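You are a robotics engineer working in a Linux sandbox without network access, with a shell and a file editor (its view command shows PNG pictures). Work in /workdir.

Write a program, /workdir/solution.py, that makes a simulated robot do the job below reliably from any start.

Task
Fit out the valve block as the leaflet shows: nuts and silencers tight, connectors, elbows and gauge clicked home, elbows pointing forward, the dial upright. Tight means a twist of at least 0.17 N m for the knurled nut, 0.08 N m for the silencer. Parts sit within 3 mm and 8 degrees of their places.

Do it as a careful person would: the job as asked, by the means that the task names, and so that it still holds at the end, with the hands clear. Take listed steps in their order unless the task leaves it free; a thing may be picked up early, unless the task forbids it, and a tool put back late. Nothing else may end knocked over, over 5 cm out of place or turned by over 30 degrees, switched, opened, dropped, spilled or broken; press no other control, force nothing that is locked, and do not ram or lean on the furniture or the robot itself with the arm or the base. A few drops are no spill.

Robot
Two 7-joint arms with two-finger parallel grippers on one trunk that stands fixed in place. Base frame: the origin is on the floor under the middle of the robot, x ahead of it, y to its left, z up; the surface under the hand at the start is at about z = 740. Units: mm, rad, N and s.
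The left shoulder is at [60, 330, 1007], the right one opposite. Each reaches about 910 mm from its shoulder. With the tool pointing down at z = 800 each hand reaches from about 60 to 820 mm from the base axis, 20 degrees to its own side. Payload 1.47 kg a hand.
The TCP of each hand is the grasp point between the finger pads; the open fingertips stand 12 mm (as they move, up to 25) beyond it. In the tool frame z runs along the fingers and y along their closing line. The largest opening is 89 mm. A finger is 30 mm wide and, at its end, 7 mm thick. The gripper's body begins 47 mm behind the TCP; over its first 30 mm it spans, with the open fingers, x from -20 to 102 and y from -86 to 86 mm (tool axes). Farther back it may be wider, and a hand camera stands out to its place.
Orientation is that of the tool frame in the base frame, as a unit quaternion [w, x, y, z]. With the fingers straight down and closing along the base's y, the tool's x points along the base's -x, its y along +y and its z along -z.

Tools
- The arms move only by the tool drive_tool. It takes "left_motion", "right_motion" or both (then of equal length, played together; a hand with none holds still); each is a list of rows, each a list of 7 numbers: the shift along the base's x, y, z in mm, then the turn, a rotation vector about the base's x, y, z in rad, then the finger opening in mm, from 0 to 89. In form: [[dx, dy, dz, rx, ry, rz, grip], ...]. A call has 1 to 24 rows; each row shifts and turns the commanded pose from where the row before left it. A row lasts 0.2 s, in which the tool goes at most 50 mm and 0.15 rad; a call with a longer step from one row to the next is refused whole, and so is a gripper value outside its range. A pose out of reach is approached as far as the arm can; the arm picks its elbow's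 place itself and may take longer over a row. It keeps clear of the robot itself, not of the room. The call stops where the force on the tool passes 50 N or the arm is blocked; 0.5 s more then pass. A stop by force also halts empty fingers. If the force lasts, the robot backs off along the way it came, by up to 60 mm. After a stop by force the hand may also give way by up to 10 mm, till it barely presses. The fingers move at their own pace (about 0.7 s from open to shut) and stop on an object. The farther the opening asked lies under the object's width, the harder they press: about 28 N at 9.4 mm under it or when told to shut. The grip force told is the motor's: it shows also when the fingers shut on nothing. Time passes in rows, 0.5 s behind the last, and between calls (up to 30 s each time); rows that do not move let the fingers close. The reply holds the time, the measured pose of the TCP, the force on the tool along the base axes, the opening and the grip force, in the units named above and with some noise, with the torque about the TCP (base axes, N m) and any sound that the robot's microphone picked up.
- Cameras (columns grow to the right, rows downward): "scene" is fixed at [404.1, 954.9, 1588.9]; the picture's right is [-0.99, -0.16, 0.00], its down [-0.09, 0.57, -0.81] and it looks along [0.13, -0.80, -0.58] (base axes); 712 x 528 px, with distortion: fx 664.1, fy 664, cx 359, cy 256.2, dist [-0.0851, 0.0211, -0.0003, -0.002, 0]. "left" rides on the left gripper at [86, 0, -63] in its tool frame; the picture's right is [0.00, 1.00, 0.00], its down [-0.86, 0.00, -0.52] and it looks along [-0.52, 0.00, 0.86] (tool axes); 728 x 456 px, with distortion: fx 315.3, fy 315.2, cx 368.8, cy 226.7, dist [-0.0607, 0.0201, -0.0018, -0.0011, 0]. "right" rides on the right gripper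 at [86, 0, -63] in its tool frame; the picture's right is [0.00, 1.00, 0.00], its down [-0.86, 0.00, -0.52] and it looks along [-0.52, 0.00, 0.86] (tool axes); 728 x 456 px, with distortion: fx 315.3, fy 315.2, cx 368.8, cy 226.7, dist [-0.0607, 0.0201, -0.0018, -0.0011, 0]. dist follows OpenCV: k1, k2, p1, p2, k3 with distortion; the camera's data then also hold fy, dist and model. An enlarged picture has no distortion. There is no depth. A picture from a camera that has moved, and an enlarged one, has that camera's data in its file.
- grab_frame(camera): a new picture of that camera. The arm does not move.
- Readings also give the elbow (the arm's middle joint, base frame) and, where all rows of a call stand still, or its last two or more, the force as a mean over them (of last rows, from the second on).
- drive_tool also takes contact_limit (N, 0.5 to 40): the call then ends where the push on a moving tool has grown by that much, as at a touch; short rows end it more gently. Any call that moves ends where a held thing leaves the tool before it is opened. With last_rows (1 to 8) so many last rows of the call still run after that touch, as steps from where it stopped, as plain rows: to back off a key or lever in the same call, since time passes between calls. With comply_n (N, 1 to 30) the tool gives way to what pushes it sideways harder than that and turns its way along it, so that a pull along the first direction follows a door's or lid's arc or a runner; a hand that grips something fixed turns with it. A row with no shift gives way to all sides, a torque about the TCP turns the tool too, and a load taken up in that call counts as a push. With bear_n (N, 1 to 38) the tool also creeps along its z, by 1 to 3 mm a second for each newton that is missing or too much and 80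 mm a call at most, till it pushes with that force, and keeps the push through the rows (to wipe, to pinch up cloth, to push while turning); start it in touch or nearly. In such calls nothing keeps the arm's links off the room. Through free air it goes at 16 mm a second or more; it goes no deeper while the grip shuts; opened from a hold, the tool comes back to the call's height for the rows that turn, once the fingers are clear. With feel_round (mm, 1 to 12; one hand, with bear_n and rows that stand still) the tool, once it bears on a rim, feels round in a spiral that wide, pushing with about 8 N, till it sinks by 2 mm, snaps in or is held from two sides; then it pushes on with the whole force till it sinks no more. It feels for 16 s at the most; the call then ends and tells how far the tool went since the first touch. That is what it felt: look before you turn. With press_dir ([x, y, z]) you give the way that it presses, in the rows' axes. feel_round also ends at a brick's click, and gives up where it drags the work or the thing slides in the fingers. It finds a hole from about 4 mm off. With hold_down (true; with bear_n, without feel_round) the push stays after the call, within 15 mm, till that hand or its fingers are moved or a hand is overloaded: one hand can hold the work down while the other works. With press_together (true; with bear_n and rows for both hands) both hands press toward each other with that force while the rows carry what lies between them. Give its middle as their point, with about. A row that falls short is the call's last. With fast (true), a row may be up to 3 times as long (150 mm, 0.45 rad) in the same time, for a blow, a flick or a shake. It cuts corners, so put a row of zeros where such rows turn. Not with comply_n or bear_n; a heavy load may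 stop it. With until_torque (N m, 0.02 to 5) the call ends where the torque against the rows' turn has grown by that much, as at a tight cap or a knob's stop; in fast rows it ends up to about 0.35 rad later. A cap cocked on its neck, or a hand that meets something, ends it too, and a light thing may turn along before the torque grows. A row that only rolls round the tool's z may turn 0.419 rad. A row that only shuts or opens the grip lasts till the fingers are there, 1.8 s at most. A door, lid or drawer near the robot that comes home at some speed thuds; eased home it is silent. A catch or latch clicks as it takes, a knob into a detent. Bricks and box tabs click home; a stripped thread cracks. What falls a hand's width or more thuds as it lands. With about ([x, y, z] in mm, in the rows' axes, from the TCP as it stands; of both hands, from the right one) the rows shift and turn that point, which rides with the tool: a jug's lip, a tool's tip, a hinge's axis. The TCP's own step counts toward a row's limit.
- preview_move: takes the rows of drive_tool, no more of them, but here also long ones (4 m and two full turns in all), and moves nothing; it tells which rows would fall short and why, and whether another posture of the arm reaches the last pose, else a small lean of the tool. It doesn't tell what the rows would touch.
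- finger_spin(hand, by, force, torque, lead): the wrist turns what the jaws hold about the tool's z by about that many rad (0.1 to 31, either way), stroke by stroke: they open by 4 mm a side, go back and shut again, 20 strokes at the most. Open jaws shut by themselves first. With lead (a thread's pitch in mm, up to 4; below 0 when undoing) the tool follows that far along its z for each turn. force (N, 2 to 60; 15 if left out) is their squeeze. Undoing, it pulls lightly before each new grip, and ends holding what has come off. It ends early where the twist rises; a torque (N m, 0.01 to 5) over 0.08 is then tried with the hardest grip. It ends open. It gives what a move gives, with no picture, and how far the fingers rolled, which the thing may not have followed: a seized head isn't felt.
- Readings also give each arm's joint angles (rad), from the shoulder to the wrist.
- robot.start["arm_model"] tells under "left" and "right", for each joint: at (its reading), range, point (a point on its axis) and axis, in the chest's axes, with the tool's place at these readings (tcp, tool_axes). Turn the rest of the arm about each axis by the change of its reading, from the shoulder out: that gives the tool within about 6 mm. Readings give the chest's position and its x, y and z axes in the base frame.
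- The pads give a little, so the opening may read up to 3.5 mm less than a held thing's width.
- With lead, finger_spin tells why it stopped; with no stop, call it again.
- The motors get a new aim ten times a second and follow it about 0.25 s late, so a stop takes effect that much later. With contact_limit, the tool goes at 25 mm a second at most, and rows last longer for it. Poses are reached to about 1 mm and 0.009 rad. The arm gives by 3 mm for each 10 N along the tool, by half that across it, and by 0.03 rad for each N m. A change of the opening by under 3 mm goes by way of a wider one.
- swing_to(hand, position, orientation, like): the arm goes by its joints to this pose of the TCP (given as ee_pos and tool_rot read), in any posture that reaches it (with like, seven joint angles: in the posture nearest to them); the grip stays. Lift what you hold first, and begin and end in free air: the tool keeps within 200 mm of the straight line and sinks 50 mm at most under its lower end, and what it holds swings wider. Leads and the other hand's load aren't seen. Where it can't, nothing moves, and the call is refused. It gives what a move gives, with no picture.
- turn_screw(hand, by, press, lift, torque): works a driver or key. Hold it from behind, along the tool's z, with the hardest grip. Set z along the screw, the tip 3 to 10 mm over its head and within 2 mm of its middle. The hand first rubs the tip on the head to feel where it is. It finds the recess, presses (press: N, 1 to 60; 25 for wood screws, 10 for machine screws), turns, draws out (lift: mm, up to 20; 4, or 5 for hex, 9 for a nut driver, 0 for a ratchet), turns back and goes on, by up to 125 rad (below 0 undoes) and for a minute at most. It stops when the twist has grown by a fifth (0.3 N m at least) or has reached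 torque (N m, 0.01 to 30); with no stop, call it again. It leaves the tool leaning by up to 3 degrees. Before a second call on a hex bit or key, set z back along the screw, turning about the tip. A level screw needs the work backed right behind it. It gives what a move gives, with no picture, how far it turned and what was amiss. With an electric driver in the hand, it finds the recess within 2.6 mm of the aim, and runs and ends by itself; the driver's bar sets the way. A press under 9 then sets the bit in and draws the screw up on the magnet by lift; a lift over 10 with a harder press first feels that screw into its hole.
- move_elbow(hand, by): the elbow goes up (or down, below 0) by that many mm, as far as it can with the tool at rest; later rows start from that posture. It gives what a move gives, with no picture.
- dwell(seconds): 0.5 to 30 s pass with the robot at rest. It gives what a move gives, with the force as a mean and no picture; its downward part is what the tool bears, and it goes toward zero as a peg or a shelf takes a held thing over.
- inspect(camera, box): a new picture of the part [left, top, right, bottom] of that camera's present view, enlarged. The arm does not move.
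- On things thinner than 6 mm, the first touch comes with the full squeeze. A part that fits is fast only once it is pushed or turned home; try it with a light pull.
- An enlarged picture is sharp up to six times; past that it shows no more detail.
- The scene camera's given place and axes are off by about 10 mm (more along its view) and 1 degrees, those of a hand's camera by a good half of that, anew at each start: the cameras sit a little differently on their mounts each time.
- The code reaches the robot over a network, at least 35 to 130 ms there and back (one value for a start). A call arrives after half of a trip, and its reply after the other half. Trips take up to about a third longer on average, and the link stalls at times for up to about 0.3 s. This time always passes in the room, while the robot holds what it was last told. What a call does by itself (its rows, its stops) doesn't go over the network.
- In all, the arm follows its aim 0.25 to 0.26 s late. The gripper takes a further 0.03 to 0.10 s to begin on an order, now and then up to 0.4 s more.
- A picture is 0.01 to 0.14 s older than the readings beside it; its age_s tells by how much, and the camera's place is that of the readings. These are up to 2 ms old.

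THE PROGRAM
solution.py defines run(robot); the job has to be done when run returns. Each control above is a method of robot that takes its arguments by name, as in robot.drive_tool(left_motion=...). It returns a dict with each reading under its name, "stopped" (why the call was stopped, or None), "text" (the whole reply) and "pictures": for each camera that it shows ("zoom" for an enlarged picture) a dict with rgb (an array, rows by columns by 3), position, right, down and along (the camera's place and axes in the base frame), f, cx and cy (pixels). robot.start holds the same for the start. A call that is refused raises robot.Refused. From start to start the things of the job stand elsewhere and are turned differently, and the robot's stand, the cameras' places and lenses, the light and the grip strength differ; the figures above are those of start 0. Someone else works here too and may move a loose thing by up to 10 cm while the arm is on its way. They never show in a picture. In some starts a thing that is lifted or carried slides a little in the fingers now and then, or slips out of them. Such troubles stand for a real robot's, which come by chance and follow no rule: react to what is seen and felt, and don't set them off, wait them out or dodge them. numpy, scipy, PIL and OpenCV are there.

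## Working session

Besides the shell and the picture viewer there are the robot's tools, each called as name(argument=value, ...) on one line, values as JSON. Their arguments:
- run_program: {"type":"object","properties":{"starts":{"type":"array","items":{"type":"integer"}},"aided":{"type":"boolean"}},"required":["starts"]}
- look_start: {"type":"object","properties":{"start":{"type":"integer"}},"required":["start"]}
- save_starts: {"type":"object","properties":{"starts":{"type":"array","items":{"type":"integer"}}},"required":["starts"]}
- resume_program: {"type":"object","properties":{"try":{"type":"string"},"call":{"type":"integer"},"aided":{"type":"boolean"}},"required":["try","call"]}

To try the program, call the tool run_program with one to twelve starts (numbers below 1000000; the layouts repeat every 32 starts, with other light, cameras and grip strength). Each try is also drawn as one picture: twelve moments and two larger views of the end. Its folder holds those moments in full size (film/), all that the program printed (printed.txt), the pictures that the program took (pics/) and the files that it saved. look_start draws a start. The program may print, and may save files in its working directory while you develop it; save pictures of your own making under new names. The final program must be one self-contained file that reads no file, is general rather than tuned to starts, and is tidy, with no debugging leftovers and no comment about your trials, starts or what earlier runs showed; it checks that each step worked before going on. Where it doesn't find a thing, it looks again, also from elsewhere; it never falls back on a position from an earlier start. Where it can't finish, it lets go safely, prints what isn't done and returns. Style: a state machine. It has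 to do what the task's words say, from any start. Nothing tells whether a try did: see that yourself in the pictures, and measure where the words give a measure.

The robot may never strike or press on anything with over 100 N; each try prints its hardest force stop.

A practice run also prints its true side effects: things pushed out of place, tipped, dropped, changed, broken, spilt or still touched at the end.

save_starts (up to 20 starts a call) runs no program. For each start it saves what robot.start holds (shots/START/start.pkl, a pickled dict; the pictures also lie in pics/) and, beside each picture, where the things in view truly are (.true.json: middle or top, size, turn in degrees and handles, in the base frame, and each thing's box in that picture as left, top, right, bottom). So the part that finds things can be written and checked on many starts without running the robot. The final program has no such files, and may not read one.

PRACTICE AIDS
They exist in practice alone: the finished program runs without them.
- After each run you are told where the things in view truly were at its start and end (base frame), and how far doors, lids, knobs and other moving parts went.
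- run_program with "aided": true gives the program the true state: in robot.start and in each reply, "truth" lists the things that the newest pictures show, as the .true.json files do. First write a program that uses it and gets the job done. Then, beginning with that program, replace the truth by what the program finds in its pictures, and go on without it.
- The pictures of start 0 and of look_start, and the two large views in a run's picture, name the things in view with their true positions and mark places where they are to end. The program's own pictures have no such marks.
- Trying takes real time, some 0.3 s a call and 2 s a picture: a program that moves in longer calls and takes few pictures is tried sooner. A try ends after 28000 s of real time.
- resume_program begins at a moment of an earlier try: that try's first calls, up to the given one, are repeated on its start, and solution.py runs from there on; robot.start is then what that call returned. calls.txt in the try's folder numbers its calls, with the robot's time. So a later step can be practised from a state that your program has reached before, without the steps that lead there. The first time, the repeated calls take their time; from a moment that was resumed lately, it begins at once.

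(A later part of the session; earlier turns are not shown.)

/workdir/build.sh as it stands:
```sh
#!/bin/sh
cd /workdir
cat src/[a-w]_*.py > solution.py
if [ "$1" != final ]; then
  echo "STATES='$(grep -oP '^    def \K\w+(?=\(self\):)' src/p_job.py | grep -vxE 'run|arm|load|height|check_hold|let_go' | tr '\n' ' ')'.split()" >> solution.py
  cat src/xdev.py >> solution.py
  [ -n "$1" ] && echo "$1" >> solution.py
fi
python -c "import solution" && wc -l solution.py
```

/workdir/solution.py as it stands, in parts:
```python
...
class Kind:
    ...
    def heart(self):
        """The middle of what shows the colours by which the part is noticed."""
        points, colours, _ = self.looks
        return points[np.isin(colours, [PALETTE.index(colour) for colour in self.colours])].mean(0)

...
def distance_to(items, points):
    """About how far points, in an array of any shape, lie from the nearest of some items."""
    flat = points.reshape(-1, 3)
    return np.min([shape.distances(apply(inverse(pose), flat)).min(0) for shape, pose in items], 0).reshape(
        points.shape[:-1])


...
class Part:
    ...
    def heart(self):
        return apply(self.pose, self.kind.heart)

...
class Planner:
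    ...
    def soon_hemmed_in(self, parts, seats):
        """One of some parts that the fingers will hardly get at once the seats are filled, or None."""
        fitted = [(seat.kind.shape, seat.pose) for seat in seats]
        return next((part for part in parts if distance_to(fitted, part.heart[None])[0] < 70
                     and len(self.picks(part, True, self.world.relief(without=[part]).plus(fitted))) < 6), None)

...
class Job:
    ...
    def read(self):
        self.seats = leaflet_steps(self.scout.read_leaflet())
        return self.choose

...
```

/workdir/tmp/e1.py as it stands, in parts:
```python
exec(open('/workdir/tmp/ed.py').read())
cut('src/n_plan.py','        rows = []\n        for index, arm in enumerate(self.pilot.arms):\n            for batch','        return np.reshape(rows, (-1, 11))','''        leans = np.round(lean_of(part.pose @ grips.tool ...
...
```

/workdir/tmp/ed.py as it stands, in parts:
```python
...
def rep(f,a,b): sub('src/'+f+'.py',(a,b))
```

```bash
cd /workdir; cat src/m_pilot.py src/k_arm.py
```

```text
# ---------------------------------------------------------------------------- getting around

TRAVEL_Z = BENCH_Z + 165
SWIVELS = (0.0, 0.35, -0.35, 0.7)
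HAND_BALLS = np.array([(0, 0, -20, 65), (0, 0, -120, 60), (85, 0, -80, 35)])


def viewing_poses(target, distances):
    """Poses of the tool, from all sides, at which its camera has a point in view."""
    poses = []
    for yaw, lean in itertools.product(np.arange(12) * math.pi / 6 - 0.15, (0, 0.27, 0.54)):
        tool = turn(yaw * Z) @ turn(lean * Y) @ DOWN
        camera = tool @ CAMERA_IN_TOOL
        for below, distance in itertools.product((-0.25, 0, 0.25), distances):
            line = camera[:3, :3] @ (0, math.sin(below), math.cos(below))
            poses.append(shift(*(target - distance * line - camera[:3, 3])) @ tool)
    return np.array(poses)


def leant(arm, pose, angle):
    """A pose of the tool, with the wrist leant toward the shoulder."""
    return nudge(pose, np.r_[0, 0, 0, angle * unit(np.cross(Z, arm.chain.shoulder - pose[:3, 3]))], pose[:3, 3])


def robot_balls(arm, joints):
    """Centres and radii of balls that cover an arm and its hand, for many postures."""
    centres = np.hstack([arm.chain.balls(joints), spread_out(arm.chain.tool_poses(joints), HAND_BALLS[:, :3])])
    return centres, np.concatenate([ARM_BALLS[:, 4], HAND_BALLS[:, 3]])


class Pilot:
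    """Takes the arms from place to place without touching anything. One works while the other is parked."""

    def __init__(self, robot, world):
        self.world = world
        self.arms = [Arm(robot, "right"), Arm(robot, "left")]

    def other(self, arm):
        return self.arms[arm is self.arms[0]]

    @staticmethod
    def parking_pose(arm):
        return shift(*(arm.chain.shoulder + (210, 20 + 50 * arm.side, 75))) @ turn(0.8 * arm.side * Z) @ DOWN

    def parked(self):
        return {arm: arm.chain.solve(self.parking_pose(arm)[None])[0] for arm in self.arms}

    def arm_room(self, arm, joints):
        """How far the arm stays from the wall, the leaflet, what is on the bench, its camera and the parked arm."""
        centres, radii = robot_balls(arm, joints)
        links, sizes = centres[:, :-3], radii[:-3]
        room = np.minimum(distance_to(self.world.tall(), links), links[..., 2] + 8 - self.world.overview().at(links, 48))
        own = norm(links[:, :12] - centres[:, -1:]) - sizes[:12] - radii[-1]
        others, other_sizes = robot_balls(self.other(arm), self.parked[self.other(arm)])
        apart = norm(centres[:, 6::2, None] - others[:, 7::2]) - radii[6::2, None] - other_sizes[7::2] - 15
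        return np.min([(room - sizes).min(1), own.min(1), apart.min((1, 2))], 0)

    def postures(self, arm, poses):
        """Postures for poses of the tool, and which of them the arm can take clear of the room."""
        joints, found = np.zeros((len(poses), 7)), np.zeros(len(poses), bool)
        open_cases = np.flatnonzero(norm(poses[:, :3, 3] - 290 * poses[:, :3, 2] - arm.chain.shoulder) < 760)
        for swivel in SWIVELS:
            if len(open_cases):
                joints[open_cases], reached = arm.chain.solve(poses[open_cases], swivel)
                found[open_cases] = reached & (self.arm_room(arm, joints[open_cases]) > 14)
                open_cases = open_cases[reached & ~found[open_cases]]
        return joints, found

    def free_air(self, poses, opening, load=None):
        """How much room the hand and the points of its load have to spare, at each of some poses."""
        points = hand_points(round(opening))
        points = spread_out(poses, points if load is None else np.vstack([points, load]))
        return np.minimum(points[..., 2] - self.world.overview().at(points, 12) - 12,
                          distance_to(self.world.tall(), points) - 6).min(1)

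    def way_is_free(self, arm, start, end, load):
        """Whether a move by the joints has room to spare, or at least loses none that it began with."""
        joints = np.linspace(start, end, int(np.abs(end - start).max() / 0.04) + 3)
        room = np.minimum(self.arm_room(arm, joints) - 8, self.free_air(arm.chain.tool_poses(joints), arm.opening, load))
        return room[1:].min() > min(0, room[0] - 1) and room[-1] > 0

    def within_reach(self, arm, pose):
        """A pose, leant as little as the length of the arm needs."""
        poses = np.array([leant(arm, pose, lean) for lean in (0, 0.012, 0.025, 0.05)])
        return poses[self.postures(arm, poses)[1].argmax()]

    def above(self, arm, pose, heights, load=None):
        """A pose in free air over another, as (pose, joints), or None. It leans where the arm is too short."""
        off_wall = unit(pose[:3, 3] * (-1, -1, 0))
        poses = np.array([shift(*(height * Z + away * off_wall)) @ leant(arm, pose, lean)
                          for lean in (0, 0.06, 0.13, 0.22, 0.33) for height in heights for away in (0, 10)])
        poses = poses[self.free_air(poses, arm.opening, load) > 2]
        joints, found = self.postures(arm, poses)
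        return (poses[found][0], joints[found][0]) if found.any() else None

    def route(self, arm, pose, joints, load):
        """The stops of a free way to a pose, or None."""
        hubs = np.array([shift(*(arm.chain.shoulder + (x, y * arm.side, z))) @ turn(1.57 * arm.side * k * Z) @ DOWN
                         for x, y, z in ((330, -10, 10), (340, -100, -30)) for k in (1, 2, 3)])
        up, down = (self.above(arm, end, [max(TRAVEL_Z - end[2, 3], 40)], load) for end in (arm.pose, pose))
        stops = [stop for stop in ((arm.pose, arm.joints), up, *zip(hubs, self.postures(arm, hubs)[0]), down,
                                   (pose, joints)) if stop]
        ways = {0: []}
        for _ in range(4):
            for start, end in itertools.product(list(ways), range(len(stops) - 1, 0, -1)):
                if end not in ways and self.way_is_free(arm, stops[start][1], stops[end][1], load):
                    ways[end] = ways[start] + [stops[end]]
                    if end == len(stops) - 1:
                        return ways[end]
        return None

    def travel(self, arm, pose, load=None):
        """Brings the tool from free air to a pose in free air."""
        self.park(self.other(arm))
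        self.follow_route(arm, pose, load)

    def follow_route(self, arm, pose, load=None):
        joints, found = self.postures(arm, pose[None])
        stops = self.route(arm, pose, joints[0], load) if found[0] else None
        if stops is None:
            raise Setback(f"no free way for the {arm.hand} arm")
        for stop in stops:
            arm.swing(*stop)

    def come_over(self, arm, pose, load=None):
        """Brings the tool to the lowest place in free air over a pose."""
        stop = self.above(arm, pose, np.arange(20, 200, 12), load)
        if not stop:
            raise Setback(f"the {arm.hand} arm has no room there")
        self.travel(arm, stop[0], load)

    def lift(self, arm, load=None):
        """Goes straight up from among the things."""
        rise = self.world.headroom(arm.pose, arm.opening, load)
        if rise and arm.drive(raised(arm.aim, rise), 6, contact_limit=15) and arm.opening > 2.5:
            raise Setback(f"the {arm.hand} hand is caught")

    def leave(self, arm, load=None):
        """Goes up from among the things, and on into free air."""
        if self.free_air(arm.pose[None], arm.opening, load)[0] < 0:
            self.lift(arm, load)
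            stop = self.above(arm, arm.pose, np.arange(5, 200, 12), load)
            if stop:
                self.go_straight(arm, stop[0])

    def low_ways(self, arm, pose, ends, load):
        """Ways to a pose that keep close over the things, those first from which a load would fall least."""
        relief, opening, middle = self.world.relief(), round(arm.opening), load.mean(0)
        points = np.vstack([load, pad_points(opening)[::2], body_points(opening)])
        start, end = apply(arm.aim, middle), apply(pose, middle)
        length = norm((end - start)[:2])
        shares = np.linspace(0, 1, int(max(length / 10, np.abs(ends[1] - ends[0]).max() / 0.08)) + 2)[:, None]
        ways = []
        for (begin, finish), bulge in itertools.product(((0, 1), (0.35, 1), (0, 0.65)), (0, 0.15, -0.15, 0.35, -0.35, None)):
            poses = arm.chain.tool_poses(ends[0] + (ends[1] - ends[0]) * np.clip((shares - begin) / (finish - begin), 0, 1))
            track = (poses[:, :3, 3] + poses[:, :3, :3] @ middle if bulge is None else
                     start + shares * (end - start) + np.sin(math.pi * shares) * bulge * np.cross(Z, end - start))
            poses[:, :3, 3] = track * (1, 1, 0) - poses[:, :3, :3] @ middle
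            places = spread_out(poses, points)
            needed = (relief.at(places, 7.5) - places[..., 2]).max(1) + 10
            heights = (needed - np.maximum(np.abs(shares - shares.T) - shares[1], 0) * (length + 50)).max(1)
            poses[:, 2, 3] += heights
            falls = heights + places[:, :len(load), 2].min(1) - BENCH_Z
            near_edge = np.clip((-180 - track[:, 0]) / 30, 0, 9)
            if falls.max() < 200:
                risk = ((falls + 15) * (1 + near_edge)).mean() * (norm(np.diff(track[:, :2], axis=0)).sum() + 20)
                ways.append((risk * (1 + 0.03 * (begin - finish)), poses))
        return [poses for _, poses in sorted(ways, key=lambda way: way[0])]

    def low_way(self, arm, pose, load):
        """The best of the low ways that the arm can follow smoothly, or None."""
        ends, found = self.postures(arm, np.array([arm.aim, pose]))
        for poses in self.low_ways(arm, pose, ends, load) if found.all() else ():
            joints, fine = self.postures(arm, poses[::2])
            if fine.all() and np.abs(np.diff([ends[0], *joints, ends[1]], axis=0)).max() < 1.0:
                return [*poses, raised(pose, max(poses[-1, 2, 3] - pose[2, 3], 0))]
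        return None

    def carry(self, arm, pose, load):
        """Takes a load to over a pose, slowly and low over the bench where the arm has room for that."""
        poses = self.low_way(arm, pose, load)
        if not poses:
            self.leave(arm, load)
            self.come_over(arm, pose, load)
        elif stopped := arm.drive(poses, 16):
            raise Setback(f"the {arm.hand} arm was {stopped}")

    def park(self, arm):
        if norm((arm.aim - self.parking_pose(arm))[:3, 3]) > 10:
            self.follow_route(arm, self.parking_pose(arm))

    def go_straight(self, arm, pose):
        """A short move. It is made by the joints, which is more exact, where the hand then keeps to the straight line."""
        for (joints,), (found,) in (self.postures(arm, pose[None]), arm.chain.solve(pose[None], start=arm.joints)):
            start, middle, end = spread_out(arm.chain.tool_poses(np.linspace(arm.joints, joints, 3)), HAND_BALLS[::2, :3])
            if found and norm(middle - (start + end) / 2).max() < 2.5 and np.abs(joints - arm.joints).max() < 1:
                arm.swing(pose, joints)
                return
        if stopped := arm.drive(pose, 5, contact_limit=10):
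            raise Setback(f"the {arm.hand} arm was {stopped}")

    def glide(self, arm, pose, within=9.0):
        """A short move, repeated until the tool stands within a tolerance."""
        self.go_straight(arm, pose)
        for share in (0.0, 0.7, 0.7):
            if norm((arm.pose - pose)[:2, 3]) > within:
                self.go_straight(arm, shift(*share * (arm.aim - arm.pose)[:3, 3]) @ pose)
        if norm((arm.pose - pose)[:3, 3]) > 6:
            arm.aim = arm.pose
            raise Setback(f"the {arm.hand} arm does not reach")
        arm.aim = pose

    def look(self, arm, target, span, distances, cost):
        """A picture of a point from the reachable place that costs least. None if there is none."""
        if arm.grip < WIDEST:
            arm.set_grip(WIDEST)
        poses = viewing_poses(target, distances)
        poses = poses[np.argsort(cost(poses @ CAMERA_IN_TOOL))[:150]]
        poses = poses[self.free_air(poses, arm.opening) > 2]
        joints, found = self.postures(arm, poses)
        costs = cost(poses @ CAMERA_IN_TOOL) + 0.1 * norm(joints - arm.joints)
        for k in sorted(np.flatnonzero(found), key=costs.__getitem__)[:3]:
            try:
                self.travel(arm, poses[k])
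            except Setback:
                continue
            return arm.picture(target, span)
        return None


# ---------------------------------------------------------------------------------- the arms

MIDDLE_OF_REACH = (570, -140)       # the search for the block begins round this point of the base frame


class Setback(Exception):
    """A step did not work out, and the state machine has to take stock."""


class Arm:
    """One arm: what it last reported, what it was last told, and its plain moves."""

    def __init__(self, robot, hand):
        self.robot, self.hand = robot, hand
        self.side = 1 if hand == "left" else -1
        self.lens, self.tint = robot.start["pictures"][hand], None
        self.heard, self.grip = "", WIDEST
        self.note(robot.start)
        self.camera = inverse(self.reading) @ camera_pose(self.lens)
        self.set_stand(inverse(shift(*MIDDLE_OF_REACH, BLOCK_OVER_FLOOR)), HERE)

    def set_stand(self, base, mount, drift=(0, 0, 0)):
        """Sets the robot's base frame, how the camera sits against its given pose, and how the tool's readings are off."""
        self.base, self.mount, self.origin = base, mount, base @ shift(*drift)
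        self.aim, start = self.pose, self.robot.start
        chest = frame(np.array(start["chest axes"]).T, start["chest position"])
        self.chain = Chain(start["arm_model"][self.hand], base @ chest, self.side)

    @property
    def pose(self):
        return self.origin @ self.reading

    def note(self, reply):
        """Takes in a reply. Gives why the call was stopped, or None."""
        w, x, y, z = reply[self.hand + "_tool_rot"]
        self.reading = frame(Rotation.from_quat([x, y, z, w]).as_matrix(), reply[self.hand + "_ee_pos"])
        self.joints = np.array(reply[self.hand + "_joint angles"])
        self.opening = reply[self.hand + "_width"]
        self.heard += " ".join(re.findall(r"heard: .*", reply.get("text", "")))
        return reply.get("stopped")

    def rows(self, steps, **options):
        """Plays rows of a shift and a turn, with the grip as last set. Gives why they were stopped, or None."""
        for done in range(0, len(steps), 24):
            batch = np.array(steps[done:done + 24])
            motion = np.c_[(batch.reshape(-1, 3) @ self.base[:3, :3]).reshape(-1, 6), np.full(len(batch), self.grip)]
            stopped = self.note(self.robot.drive_tool(**{self.hand + "_motion": motion.tolist()}, **options))
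            for step in batch:
                self.aim = nudge(self.aim, step, self.aim[:3, 3])
            if stopped or "bear_n" in options:
                self.aim = self.pose
            if stopped:
                return stopped
        return None

    def rest(self, count, **options):
        return self.rows(np.zeros((count, 6)), **options)

    def bearing(self, force):
        """The options with which rows bear straight down."""
        return {"bear_n": force, "press_dir": (-Z @ self.base[:3, :3]).tolist()}

        self.grip = min(opening, WIDEST)
        return self.rest(1)

    def drive(self, poses, stride, **options):
        """Goes straight to a pose, or from pose to pose, in rows no longer than stride."""
        steps, stops = [], [self.aim, *np.reshape(poses, (-1, 4, 4))]
        for start, end in zip(stops, stops[1:]):
            way = np.concatenate([end[:3, 3] - start[:3, 3], turn_of(end @ inverse(start))])
            count = int(max(norm(way[:3]) / stride, norm(way[3:]) / 0.145)) + 1
            steps += [way / count] * count
        return self.rows(steps, **options)

    def spin(self, angle, torque):
        """Screws on what stands between the fingers. Gives the robot's report."""
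        reply = self.robot.finger_spin(hand=self.hand, by=angle, force=15, torque=torque, lead=1.0)
        self.note(reply)
        self.aim, self.grip = self.pose, self.opening
        return reply["text"]

    def swing(self, pose, joints, splits=2):
        """Goes to a pose by the joints; by halves, and at last in rows, where the robot refuses."""
        told = inverse(self.origin) @ pose
        x, y, z, w = Rotation.from_matrix(told[:3, :3]).as_quat().tolist()
        try:
            stopped = self.note(self.robot.swing_to(hand=self.hand, position=told[:3, 3].tolist(),
                                                    orientation=[w, x, y, z], like=joints.tolist()))
        except self.robot.Refused:
            if splits and np.abs(joints - self.joints).max() > 0.3:
                middle = (self.joints + joints) / 2
                self.swing(self.chain.tool_poses(middle[None])[0], middle, splits - 1)
                self.swing(pose, joints, splits - 1)
                return
            stopped = self.drive(pose, 5, contact_limit=10)
        self.aim = self.pose if stopped else pose
        if stopped:
            raise Setback(f"the {self.hand} arm was {stopped}")

    def roll_to(self, angle):
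        """Rolls the hand about its own axis, till the last joint stands at an angle."""
        sense = self.chain.roll_sense
        self.swing(self.aim @ turn((angle - sense * self.joints[6]) * Z), np.r_[self.joints[:6], sense * angle])

    def picture(self, target, span):
        """An enlarged picture, about span mm high, round a point."""
        size = np.array(self.lens["rgb"].shape[1::-1])
        seen = apply(inverse(self.pose @ self.camera @ self.mount), target)
        half = size * np.clip(span * self.lens["f"] / seen[2] / size[1], 1 / 6, 1) / 2
        middle = np.clip(seen[:2] / seen[2] * self.lens["f"] + (self.lens["cx"], self.lens["cy"]), half, size - half)
        reply = self.robot.inspect(camera=self.hand, box=[*(middle - half).tolist(), *(middle + half).tolist()])
        return View(reply["pictures"]["zoom"], self)

    def first_picture(self):
        """The start picture, rid of its distortion."""
        f, cx, cy = (self.lens[key] for key in ("f", "cx", "cy"))
        matrix = np.array([[f, 0, cx], [0, f, cy], [0, 0, 1]], float)
        rgb = cv2.undistort(self.lens["rgb"], matrix, np.array(self.lens.get("dist", np.zeros(5)), float))
        return View({**self.lens, "rgb": rgb}, self)
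```

```bash
cd /workdir; cat src/a_head.py src/h_layout.py; cat tmp/ed.py; cat tmp/pall.sh
```

```text
"""Fits out the valve block as its leaflet shows.

The hand cameras are calibrated on the block and the rack, the loose parts are found by fitting
solid models to the pictures, and a state machine brings them to the block one by one, in the
leaflet's order. Lengths are in mm, angles in rad, poses are 4 x 4 matrices in the block's frame.
"""
import collections
import copy
import functools
import itertools
import math
import re
from dataclasses import dataclass

import cv2
import numpy as np
from scipy.optimize import least_squares
from scipy.spatial import ConvexHull
from scipy.spatial.transform import Rotation

cv2.setNumThreads(1)

X, Y, Z = np.eye(3)
HERE = np.eye(4)
DOWN = np.diag([-1.0, 1.0, -1.0, 1.0])      # the tool, fingers down and closing along y


# ------------------------------------------------------------------------------------ poses

def frame(rotation=None, position=(0, 0, 0)):
    pose = np.eye(4)
    if rotation is not None:
        pose[:3, :3] = rotation
    pose[:3, 3] = position
    return pose


def shift(x=0.0, y=0.0, z=0.0):
    return frame(position=(x, y, z))


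def turn(vector):
    """The rotation about a rotation vector, as a pose."""
    return frame(cv2.Rodrigues(np.array(vector, float))[0])


def turn_of(pose):
    return Rotation.from_matrix(pose[..., :3, :3]).as_rotvec()


def inverse(pose):
    return frame(pose[:3, :3].T, -pose[:3, :3].T @ pose[:3, 3])


def apply(pose, points):
    return np.asarray(points) @ pose[:3, :3].T + pose[:3, 3]


def nudge(pose, step, centre):
    """The pose shifted by step[:3] and turned by step[3:] about a point."""
    return shift(*(centre + step[:3])) @ turn(step[3:]) @ shift(*-centre) @ pose


def raised(pose, height):
    return shift(z=height) @ pose


def norm(vectors):
    return np.linalg.norm(vectors, axis=-1)


def unit(vectors):
    return vectors / np.maximum(norm(vectors), 1e-9)[..., None]


def align(start, end):
    """The least rotation that takes one direction to another."""
    axis = np.cross(start, end)
    if norm(axis) < 1e-6:
        axis = np.cross(start, X if abs(start[0]) < 0.9 else Y)
    return turn(unit(axis) * math.acos(np.clip(np.dot(start, end), -1, 1)))


def wrap(angle, period=2 * math.pi):
    return (angle + period / 2) % period - period / 2


def heading(vector):
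    return math.atan2(vector[1], vector[0])


def sphere_points(count):
    k = np.arange(count) + 0.5
    height, around = 1 - 2 * k / count, k * math.pi * (3 - math.sqrt(5))
    radius = np.sqrt(1 - height ** 2)
    return np.stack([radius * np.cos(around), radius * np.sin(around), height], 1)


# ----------------------------------------------------------------- the trays and the leaflet

def place_by_colour(views, colour, template, x_range, yaws):
    """Where on the bench a template of +1 (this colour) and -1 (any other) fits best, and how well."""
    cell = 3.0
    xs, ys = np.arange(*x_range, cell), np.arange(-560, 700, cell)
    grid = level_grid(xs, ys, BENCH_Z + 6)
    votes, counts = np.zeros((2, len(xs), len(ys)), np.float32)
    for view in views:
        seen = view.sample(view.clear, grid)
        votes += seen * np.sign(LIKENESS[PALETTE.index(colour), tone_codes(view.sample(view.rgb, grid), view.tint)] - STRAY)
        counts += seen
    votes /= np.maximum(counts, 1)
    offsets = level_grid(*[cell * np.arange(-76, 77)] * 2, 0)
    best = -1.0, None
    for yaw in yaws:
        kernel = np.float32(template(*np.moveaxis(apply(turn(-yaw * Z), offsets)[..., :2], -1, 0)))
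        scores = cv2.filter2D(votes, -1, kernel / np.abs(kernel).sum(), borderType=cv2.BORDER_CONSTANT)
        i, j = np.unravel_index(scores.argmax(), scores.shape)
        if scores[i, j] > best[0]:
            best = scores[i, j], shift(xs[i], ys[j], BENCH_Z) @ turn(yaw * Z)
    return best


def fit_on_bench(shape, found, views):
    score, pose = found
    if score < 0.45:
        return None
    return fit_edges(shape, pose, views, (4, 2.5, 1.5), [4, 4, 0.01, 1e-4, 1e-4, 0.04], 400, [(FIXTURE, HERE)]).pose


def find_tray(views, colour):
    def template(x, y):
        outside = np.maximum(np.abs(x) - 120, np.abs(y) - 67)
        return -np.sign(outside) * (np.abs(outside) < 12)

    found = place_by_colour(views, colour, template, (-300, 300), np.radians(np.arange(-90, 90, 3)))
    return fit_on_bench(TRAYS[colour], found, views)


def find_leaflet(views):
    def template(x, y):
        outside = np.maximum(-x, np.abs(y) - 210)
        return -np.sign(outside) * (outside < 15) * (x < 15)

    found = place_by_colour(views, "white", template, (60, 330), np.radians(np.arange(-30, 30, 1.5)))
    return fit_on_bench(LEAFLET, found, views)


def read_elbow_colours(view, leaflet):
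    """The elbows' colours from left to right, as the leaflet's view from above has them. None if unclear."""
    patch = np.array(list(itertools.product(np.arange(-3, 3.1), repeat=2))) @ PAGE[:3, 1:3].T
    best, colours = 0.2, None
    for slip in itertools.product(np.arange(-24, 25, 2), np.arange(-9, 10, 3)):
        points = apply(leaflet, ELBOWS_ON_PAGE[:, None] + patch + PAGE[:3, 1:3] @ slip)
        _, red, blue = tones(view.sample(view.rgb, points), view.tint)
        redness = (np.sign(red - blue) * (np.abs(red - blue - 0.1) > 0.6) * view.shows(view.project(points))).mean(1)
        if np.abs(redness).min() > best and (redness > 0).sum() == 2:
            best, colours = np.abs(redness).min(), ["red" if value > 0 else "blue" for value in redness]
    return colours


def sub(f,*pairs):
    f='/workdir/'+f; s=open(f).read()
    for a,b in pairs:
        assert a in s,(f,a)
        s=s.replace(a,b)
    open(f,'w').write(s)
def cut(f,a,b,new):
    f='/workdir/'+f; s=open(f).read(); i=s.index(a); j=len(s) if b is None else s.index(b,i)
    open(f,'w').write(s[:i]+new+s[j:])

def rep(f,a,b): sub('src/'+f+'.py',(a,b))
(python3 tmp/plan.py 0 2 3 4 5 > tmp/o1 2>&1 & python3 tmp/plan.py 6 7 8 9 10 11 > tmp/o2 2>&1; wait); cat tmp/o1 tmp/o2
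```

```bash
cd /workdir; cat src/c_models.py src/c_parts.py src/c_zkinds.py
```

```text
# ------------------------------------------------------------------------- the workplace
# The block's frame lies in the middle of its top face, x to the back and y to the left.

BENCH_Z = -30.0
BLOCK_OVER_FLOOR = 770.0
RACK_X, RACK_TOP, HOLE_DEPTH = -150.0, -10.0, 14.2
STATIONS = (81.0, 27.0, -27.0, -81.0)
STEM_X, PORT_X, PORT_HEIGHT = 28.0, -36.0, 3.0
SILENCER_PORTS = ((28.0, 130.0), (28.0, -130.0))
GAUGE_PORT = (-28.0, 130.0)
RACK_HOLES = ((135, 5.3), (90, 3.7), (45, 3.7), (0, 3.7), (-45, 3.7), (-90, 5.3), (-145, 4.7))
RACK_SCREWS = [(RACK_X + x, y) for x in (-18, 18) for y in (-168, 153)]


def fixture_shape():
    """The valve block and the rack, which are both screwed to the bench."""
    rack = (RACK_X - 25, RACK_X + 25), (-175, 160)
    solids = [Solid(box((-50, 50), (-150, 150), (BENCH_Z, -0.1)), "metal", edged=False),
              Solid(box((-50, 50), (-150, 150), (-0.1, 0)), "metal", "top"),
              Solid(box(*rack, (BENCH_Z, RACK_TOP - 0.1)), "cream", edged=False),
              Solid(box(*rack, (RACK_TOP - 0.1, RACK_TOP)), "cream", "top"),
              Solid(rod(7.5, 0, PORT_HEIGHT, GAUGE_PORT, 16), "black"),
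              Solid(rod(9.5, 0, 7, (-28, -130), 8), "busy", edged=False),
              Solid(rod(6, 0, 19, (-28, -130), 8), "busy", edged=False),
              Solid(box((-12, 12), (-170, 170), (BENCH_Z, -24)), "metal", edged=False)]
    for y in STATIONS:
        solids += [Solid(rod(6.5, 0, PORT_HEIGHT, (PORT_X, y), 16), "black"),
                   Solid(rod(5, 0, 32, (STEM_X, y), 16), "metal", "stem"),
                   Solid(lathe([(4, 31), (4, 44), (3, 45)], (STEM_X, y), 12), "metal", "stem")]
    solids += [Solid(disc(5.15, 0, at, 16), "dark") for at in SILENCER_PORTS]
    solids += [Solid(disc(r, RACK_TOP, (RACK_X, y), 16), "dark") for y, r in RACK_HOLES]
    solids += [Solid(rod(2.7, RACK_TOP, RACK_TOP + 0.9, at, 12), "dark") for at in RACK_SCREWS]
    return Shape(solids)


FIXTURE = fixture_shape()
FIXTURE_MARKS = np.array([(PORT_X, y, 2) for y in STATIONS] + [(*GAUGE_PORT, 2)]
                         + [(*at, 0) for at in SILENCER_PORTS]
                         + [(RACK_X, y, RACK_TOP) for y, _ in RACK_HOLES]
                         + [(*at, RACK_TOP) for at in RACK_SCREWS])
BENCH = Shape([Solid(box((-273, 500), (-403, 800), (-60, BENCH_Z)), "bench")])
# The controller and the plugs of its leads.
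BYSTANDERS = Shape([Solid(box((55, 145), (395, 750), (BENCH_Z, 35)), "busy")] + [
    Solid(box((x - 11, x + 11), (y, 750), (BENCH_Z, -16)), "busy")
    for x, y in ((1, 449), (-54, 474), (-107, 439), (-162, 479), (-215, 482))])
# The wall, its light switch and the wiring chart.
ROOM = Shape([Solid(box((-900, 600), (-500, -417), (BENCH_Z, 900)), "busy"),
              Solid(box((-680, -560), (-420, -395), (340, 470)), "busy"),
              Solid(box((195, 400), (485, 900), (BENCH_Z, 270)), "busy")])

# The frames of the leaflet and the trays lie on the bench: under the page's lower edge, and in the middle.
PAGE = shift(z=4.5) @ turn(math.radians(30) * Y)
LEAFLET = Shape([Solid(apply(PAGE, box((0, 0.1), (-210, 210), (0, 297))), "busy", "page"),
                 Solid(np.vstack([apply(PAGE, box((0.1, 8), (-215, 215), (0, 300))),
                                  box((0.5, 175), (-215, 215), (0, 1))]), "busy", edged=False)])
ELBOWS_ON_PAGE = apply(PAGE, [(0, y, 31.5) for y in (-105.5, -124.7, -143.9, -163)])
TRAY_FLOOR, TRAY_RIM = 4.0, 10.0


def tray_shape(colour):
    rounded = np.vstack([rod(10, 0, TRAY_RIM, (x, y), 16) for x in (-110, 110) for y in (-57, 57)])
    solids = [Solid(rounded * (1, 1, TRAY_FLOOR / TRAY_RIM), colour)]
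    for side in (-1, 1):
        solids += [Solid(rounded[side * rounded[:, 0] > 115], colour), Solid(rounded[side * rounded[:, 1] > 62], colour)]
    return Shape(solids)


TRAYS = {colour: tray_shape(colour) for colour in ("yellow", "navy")}


# --------------------------------------------------------------------------------- the parts
# A part's frame lies where it meets its seat, with z up and its front towards -x.

def elbow_shape(colour):
    outlet = shift(z=14.6) @ turn(-math.pi / 2 * Y)
    return Shape([Solid(box((-7, 7), (-7, 7), (0, 22), 2.4), colour),
                  Solid(lathe([(3, 1), (3, -11.5), (2.1, -12.7)], sides=12), "pale", "stem"),
                  Solid(apply(outlet, lathe([(6.25, 5), (6.25, 16.4), (5.7, 17)], sides=16)), colour),
                  Solid(apply(outlet, rod(5.6, 16, 19.6, sides=16)), "pale", "collet"),
                  Solid(apply(outlet, disc(3, 19.7, sides=12)), "black")])


SILENCER = Shape([Solid(lathe([(4.65, 1), (4.65, -5.8), (3.65, -7)], sides=16), "white", "stub"),
                  Solid(rod(10.4, 0, 11.8), "white", "collar"),
                  Solid(lathe([(9, 5), (9, 33.2), (8.2, 35), (6.4, 35.8)]), "white")])
COIL = Shape([Solid(box((-15, 15), (-15, 15), (0, 34)), "black"),
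              Solid(box((-42, -14), (-12, 12), (0, 12)), "black"),
              Solid(lathe([(7.4, 11), (7.4, 17.4), (6, 18.8)], (-30, 0), 16), "brass"),
              Solid(disc(5.3, 34, sides=16), "dark")])
NUT = Shape([Solid(rod(12.25, 2.5, 12.9), "brass", "knurl"),
             Solid(rod(12.25, 12.9, 13), "brass"),
             Solid(rod(8, 0, 3, sides=12), "brass", "knurl"),
             Solid(disc(4.35, 13, sides=16), "dark")])
CONNECTOR = Shape([Solid(box((-11, 11), (-11, 11), (0, 22), 0.6), "grey"),
                   Solid(lathe([(6, 21), (6, 28), (5.5, 28.6)], sides=16), "grey", "gland"),
                   Solid(disc(4.5, 28.7, sides=16), "black")])
NEEDLE = 0.75 * math.pi          # where the gauge's needle rests; the top of its dial is towards x
GAUGE = Shape([Solid(lathe([(19, 0), (20, 1), (20, 14), (19, 15)], sides=32), "black"),
               Solid(rod(18, 15, 15.7, sides=32), "white"),
               Solid(lathe([(3.9, 1), (3.9, -18), (2.9, -19.3)], sides=12), "brass"),
               Solid(rod(1.5, 15, 16.2, sides=10), "black", "hub")])


@dataclass
class Hold:
    """A way to take a part between the pads."""
    middle: tuple       # the point midway between the pads
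    width: float
    turns: list         # of the tool, before it is tilted about its closing line
    depths: tuple       # how far the fingertips may reach past the middle, the best first


class Kind:
    """A kind of part: its shape, how many there are, and how it can lie still."""

    SIDES = sphere_points(200).astype(np.float32)

    def __init__(self, name, shape, count, colours, rests, sides, period, holds, holes=()):
        self.name, self.shape, self.count = name, shape, count
        self.colours = colours          # those by which it is noticed
        self.rests = rests              # turns with which it commonly stands or lies on a level face
        self.sides = sides              # turns that lay it down
        self.period = period            # the turn about z after which it looks the same, 0 if round
        self.holds = holds              # see Hold
        self.holes = holes              # radii of the rack's holes that take its stem; without any, it has a flat foot
        self.stem = -shape.corners[:, 2].min()
        self.proud = max(self.stem - HOLE_DEPTH, 0)     # how much of the stem then stays out of the hole

    def looks(self):
        """From each of SIDES: points spread over what shows of the part, their colours, and its area."""
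        shape, steps = self.shape, np.linspace(-1, 1, 29) * self.shape.radius
        screen = level_grid(steps, steps, 0).reshape(-1, 3)
        palette = np.array([PALETTE.index(solid.colour) for solid in shape.solids])
        points, colours, areas = [], [], []
        for side in self.SIDES:
            eye, through = shape.centre + 250 * side, shape.centre + apply(align(Z, side), screen)
            solids, depths = shape.cast(eye, through)
            hits = np.flatnonzero(solids >= 0)
            areas.append(len(hits) * (steps[1] - steps[0]) ** 2)
            hits = hits[np.linspace(0, len(hits) - 1, 56).round().astype(int)]
            points.append(eye + (through[hits] - eye) * depths[hits, None])
            colours.append(palette[solids[hits]])
        return np.float32(points), np.array(colours), np.float32(areas)

    def heart(self):
        """The middle of what shows the colours by which the part is noticed."""
        points, colours, _ = self.looks
        return points[np.isin(colours, [PALETTE.index(colour) for colour in self.colours])].mean(0)

    def points(self):
        """Points all over it."""
        return skin([solid.corners for solid in self.shape.solids], 7)

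    def tips(self):
        """The corners that the part can rest on."""
        return np.float32(self.shape.corners[np.unique((self.SIDES @ self.shape.corners.T).argmax(1))])


UPRIGHT, ON_BACK, UPSIDE_DOWN = (turn(k * math.pi / 2 * Y) for k in (0, 1, 2))
ON_SIDES = [turn(k * math.pi / 2 * X) for k in (1, -1)]
ALL_ROUND = [turn(k * math.pi / 12 * Z) @ DOWN for k in range(24)]
ALONG_X, ALONG_Y, ALONG_Z = ALL_ROUND[6::12], ALL_ROUND[::12], [side @ DOWN for side in ON_SIDES]
ON_RIM = [ON_BACK @ turn(k * math.pi / 12 * Z) for k in range(24)]
ON_FLANKS = ON_SIDES + [ON_BACK]
ELBOW_HOLDS = [Hold((-2, 0, 12.5), 14, ALONG_Y, (8, 5, 1)), Hold((-6.3, 0, 17), 26.6, ALONG_X, (4.5, 2.5, 1)),
               Hold((0, 0, 4.65), 34.7, ALONG_Z, (5, 3)), Hold((0, 0, -8), 6, ALL_ROUND[::2], (4.5, 2.5)),
               Hold((-13.5, 0, 14.6), 12.5, [turn(k * math.pi / 6 * X) @ DOWN for k in range(12)], (4.5, 2.5))]
KINDS = {kind.name: kind for kind in (
    Kind("coil", COIL, 4, ["black"], [UPRIGHT], ON_FLANKS, 2 * math.pi,
         [Hold((-3, 0, 22), 30, ALONG_Y, (10, 4)), Hold((0, 0, 27), 30, ALONG_X, (5.5, 1)),
          Hold((0, 0, 17), 34, ALONG_Z, (8, 2)), Hold((-13.5, 0, 7), 57, ALONG_X, (4, 1))]),
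    Kind("gauge", GAUGE, 1, ["black", "white"], [UPRIGHT], ON_RIM, 2 * math.pi,
         [Hold((0, 0, 7.5), 40, ALL_ROUND, (5.5, 3.5))], (4.7, 5.3)),
    Kind("nut", NUT, 4, ["brass"], [UPRIGHT], ON_RIM, 0, [Hold((0, 0, 8), 24.5, ALL_ROUND, (5, 3, 1))]),
    *(Kind(colour + " elbow", elbow_shape(colour), 2, [colour], ON_SIDES + [UPSIDE_DOWN], ON_FLANKS, 2 * math.pi,
           ELBOW_HOLDS, (3.7,)) for colour in ("red", "blue")),
    Kind("silencer", SILENCER, 2, ["white"], [UPRIGHT], ON_RIM, 0, [Hold((0, 0, 23), 18, ALL_ROUND, (9, 5))], (5.3,)),
    Kind("connector", CONNECTOR, 4, ["grey"], [UPRIGHT], ON_RIM[::6], math.pi / 2,
         [Hold((0, 0, 13), 22, ALONG_X + ALONG_Y, (9, 5, 1)), Hold((0, 0, 25.5), 12, ALL_ROUND[::2], (2.5,))]))}


@dataclass(eq=False)
class Seat:
    """A place on the block for a part."""
    kind: Kind
    pose: np.ndarray
    entry: float                # how far over its seat the part first touches
    joint: str                  # "slide", "click" or "screw"
    torque: float = 0.0         # what a screwed part is tightened to, with a margin
    carrier: object = None      # the seat of the part that it sits on
    part: object = None         # what is fitted there
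    fast: bool = False          # the part last brought there was heard to click home

    @property
    def place(self):
        """The pose, as the part below has come to sit."""
        return self.carrier.part.pose @ inverse(self.carrier.pose) @ self.pose if self.carrier else self.pose

    def has_entered(self, pose):
        """Whether a part at a pose stands on the seat's axis, and lower than where it first touches."""
        local = inverse(self.place) @ pose
        return norm(local[:2, 3]) < 3.5 and -5 < local[2, 3] < self.entry and local[2, 2] > 0.98

    def __str__(self):
        return f"the {self.kind.name} at y = {self.pose[1, 3]:.0f}"


def leaflet_steps(elbow_colours):
    """The seats, in the order of the leaflet's steps."""
    coils = [Seat(KINDS["coil"], shift(STEM_X, y), 45, "slide") for y in STATIONS]
    return ([Seat(KINDS["silencer"], shift(*at), 7, "screw", 0.13) for at in SILENCER_PORTS]
            + coils
            + [Seat(KINDS["nut"], coil.pose @ shift(z=34), 11, "screw", 0.25, coil) for coil in coils]
            + [Seat(KINDS["connector"], coil.pose @ shift(-30, 0, 12), 6.8, "click", carrier=coil) for coil in coils]
            + [Seat(KINDS[colour + " elbow"], shift(PORT_X, y, PORT_HEIGHT), 12.7, "click")
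               for y, colour in zip(STATIONS, elbow_colours)]
            + [Seat(KINDS["gauge"], shift(*GAUGE_PORT, 10), 12.3, "click")])
```

```bash
cd /workdir; python3 - <<'E'
exec(open('/workdir/tmp/ed.py').read())
rep('n_plan','''        """One of some parts that the fingers will hardly get at once the seats are filled, or None."""
        fitted = [(seat.kind.shape, seat.pose) for seat in seats]
        return next((part for part in parts if distance_to(fitted, part.heart[None])[0] < 70
''','''        """One of some parts, behind the block, that the fingers will hardly get at once the seats are filled."""
        fitted = [(seat.kind.shape, seat.pose) for seat in seats]
        return next((part for part in parts if part.heart[0] > 0 and distance_to(fitted, part.heart[None])[0] < 70
''')
E
./build.sh; tail -3 solution.py | cut -c1-100
```

```text
2537 solution.py
    try: j.run()
    except Exception: log(traceback.format_exc()); _print(traceback.format_exc()[-600:])
    _print('t %.0f cpu %.0f calls %d'%(_N[1],time.process_time(),_N[0]),'effort',{str(k)[4:].replace
```

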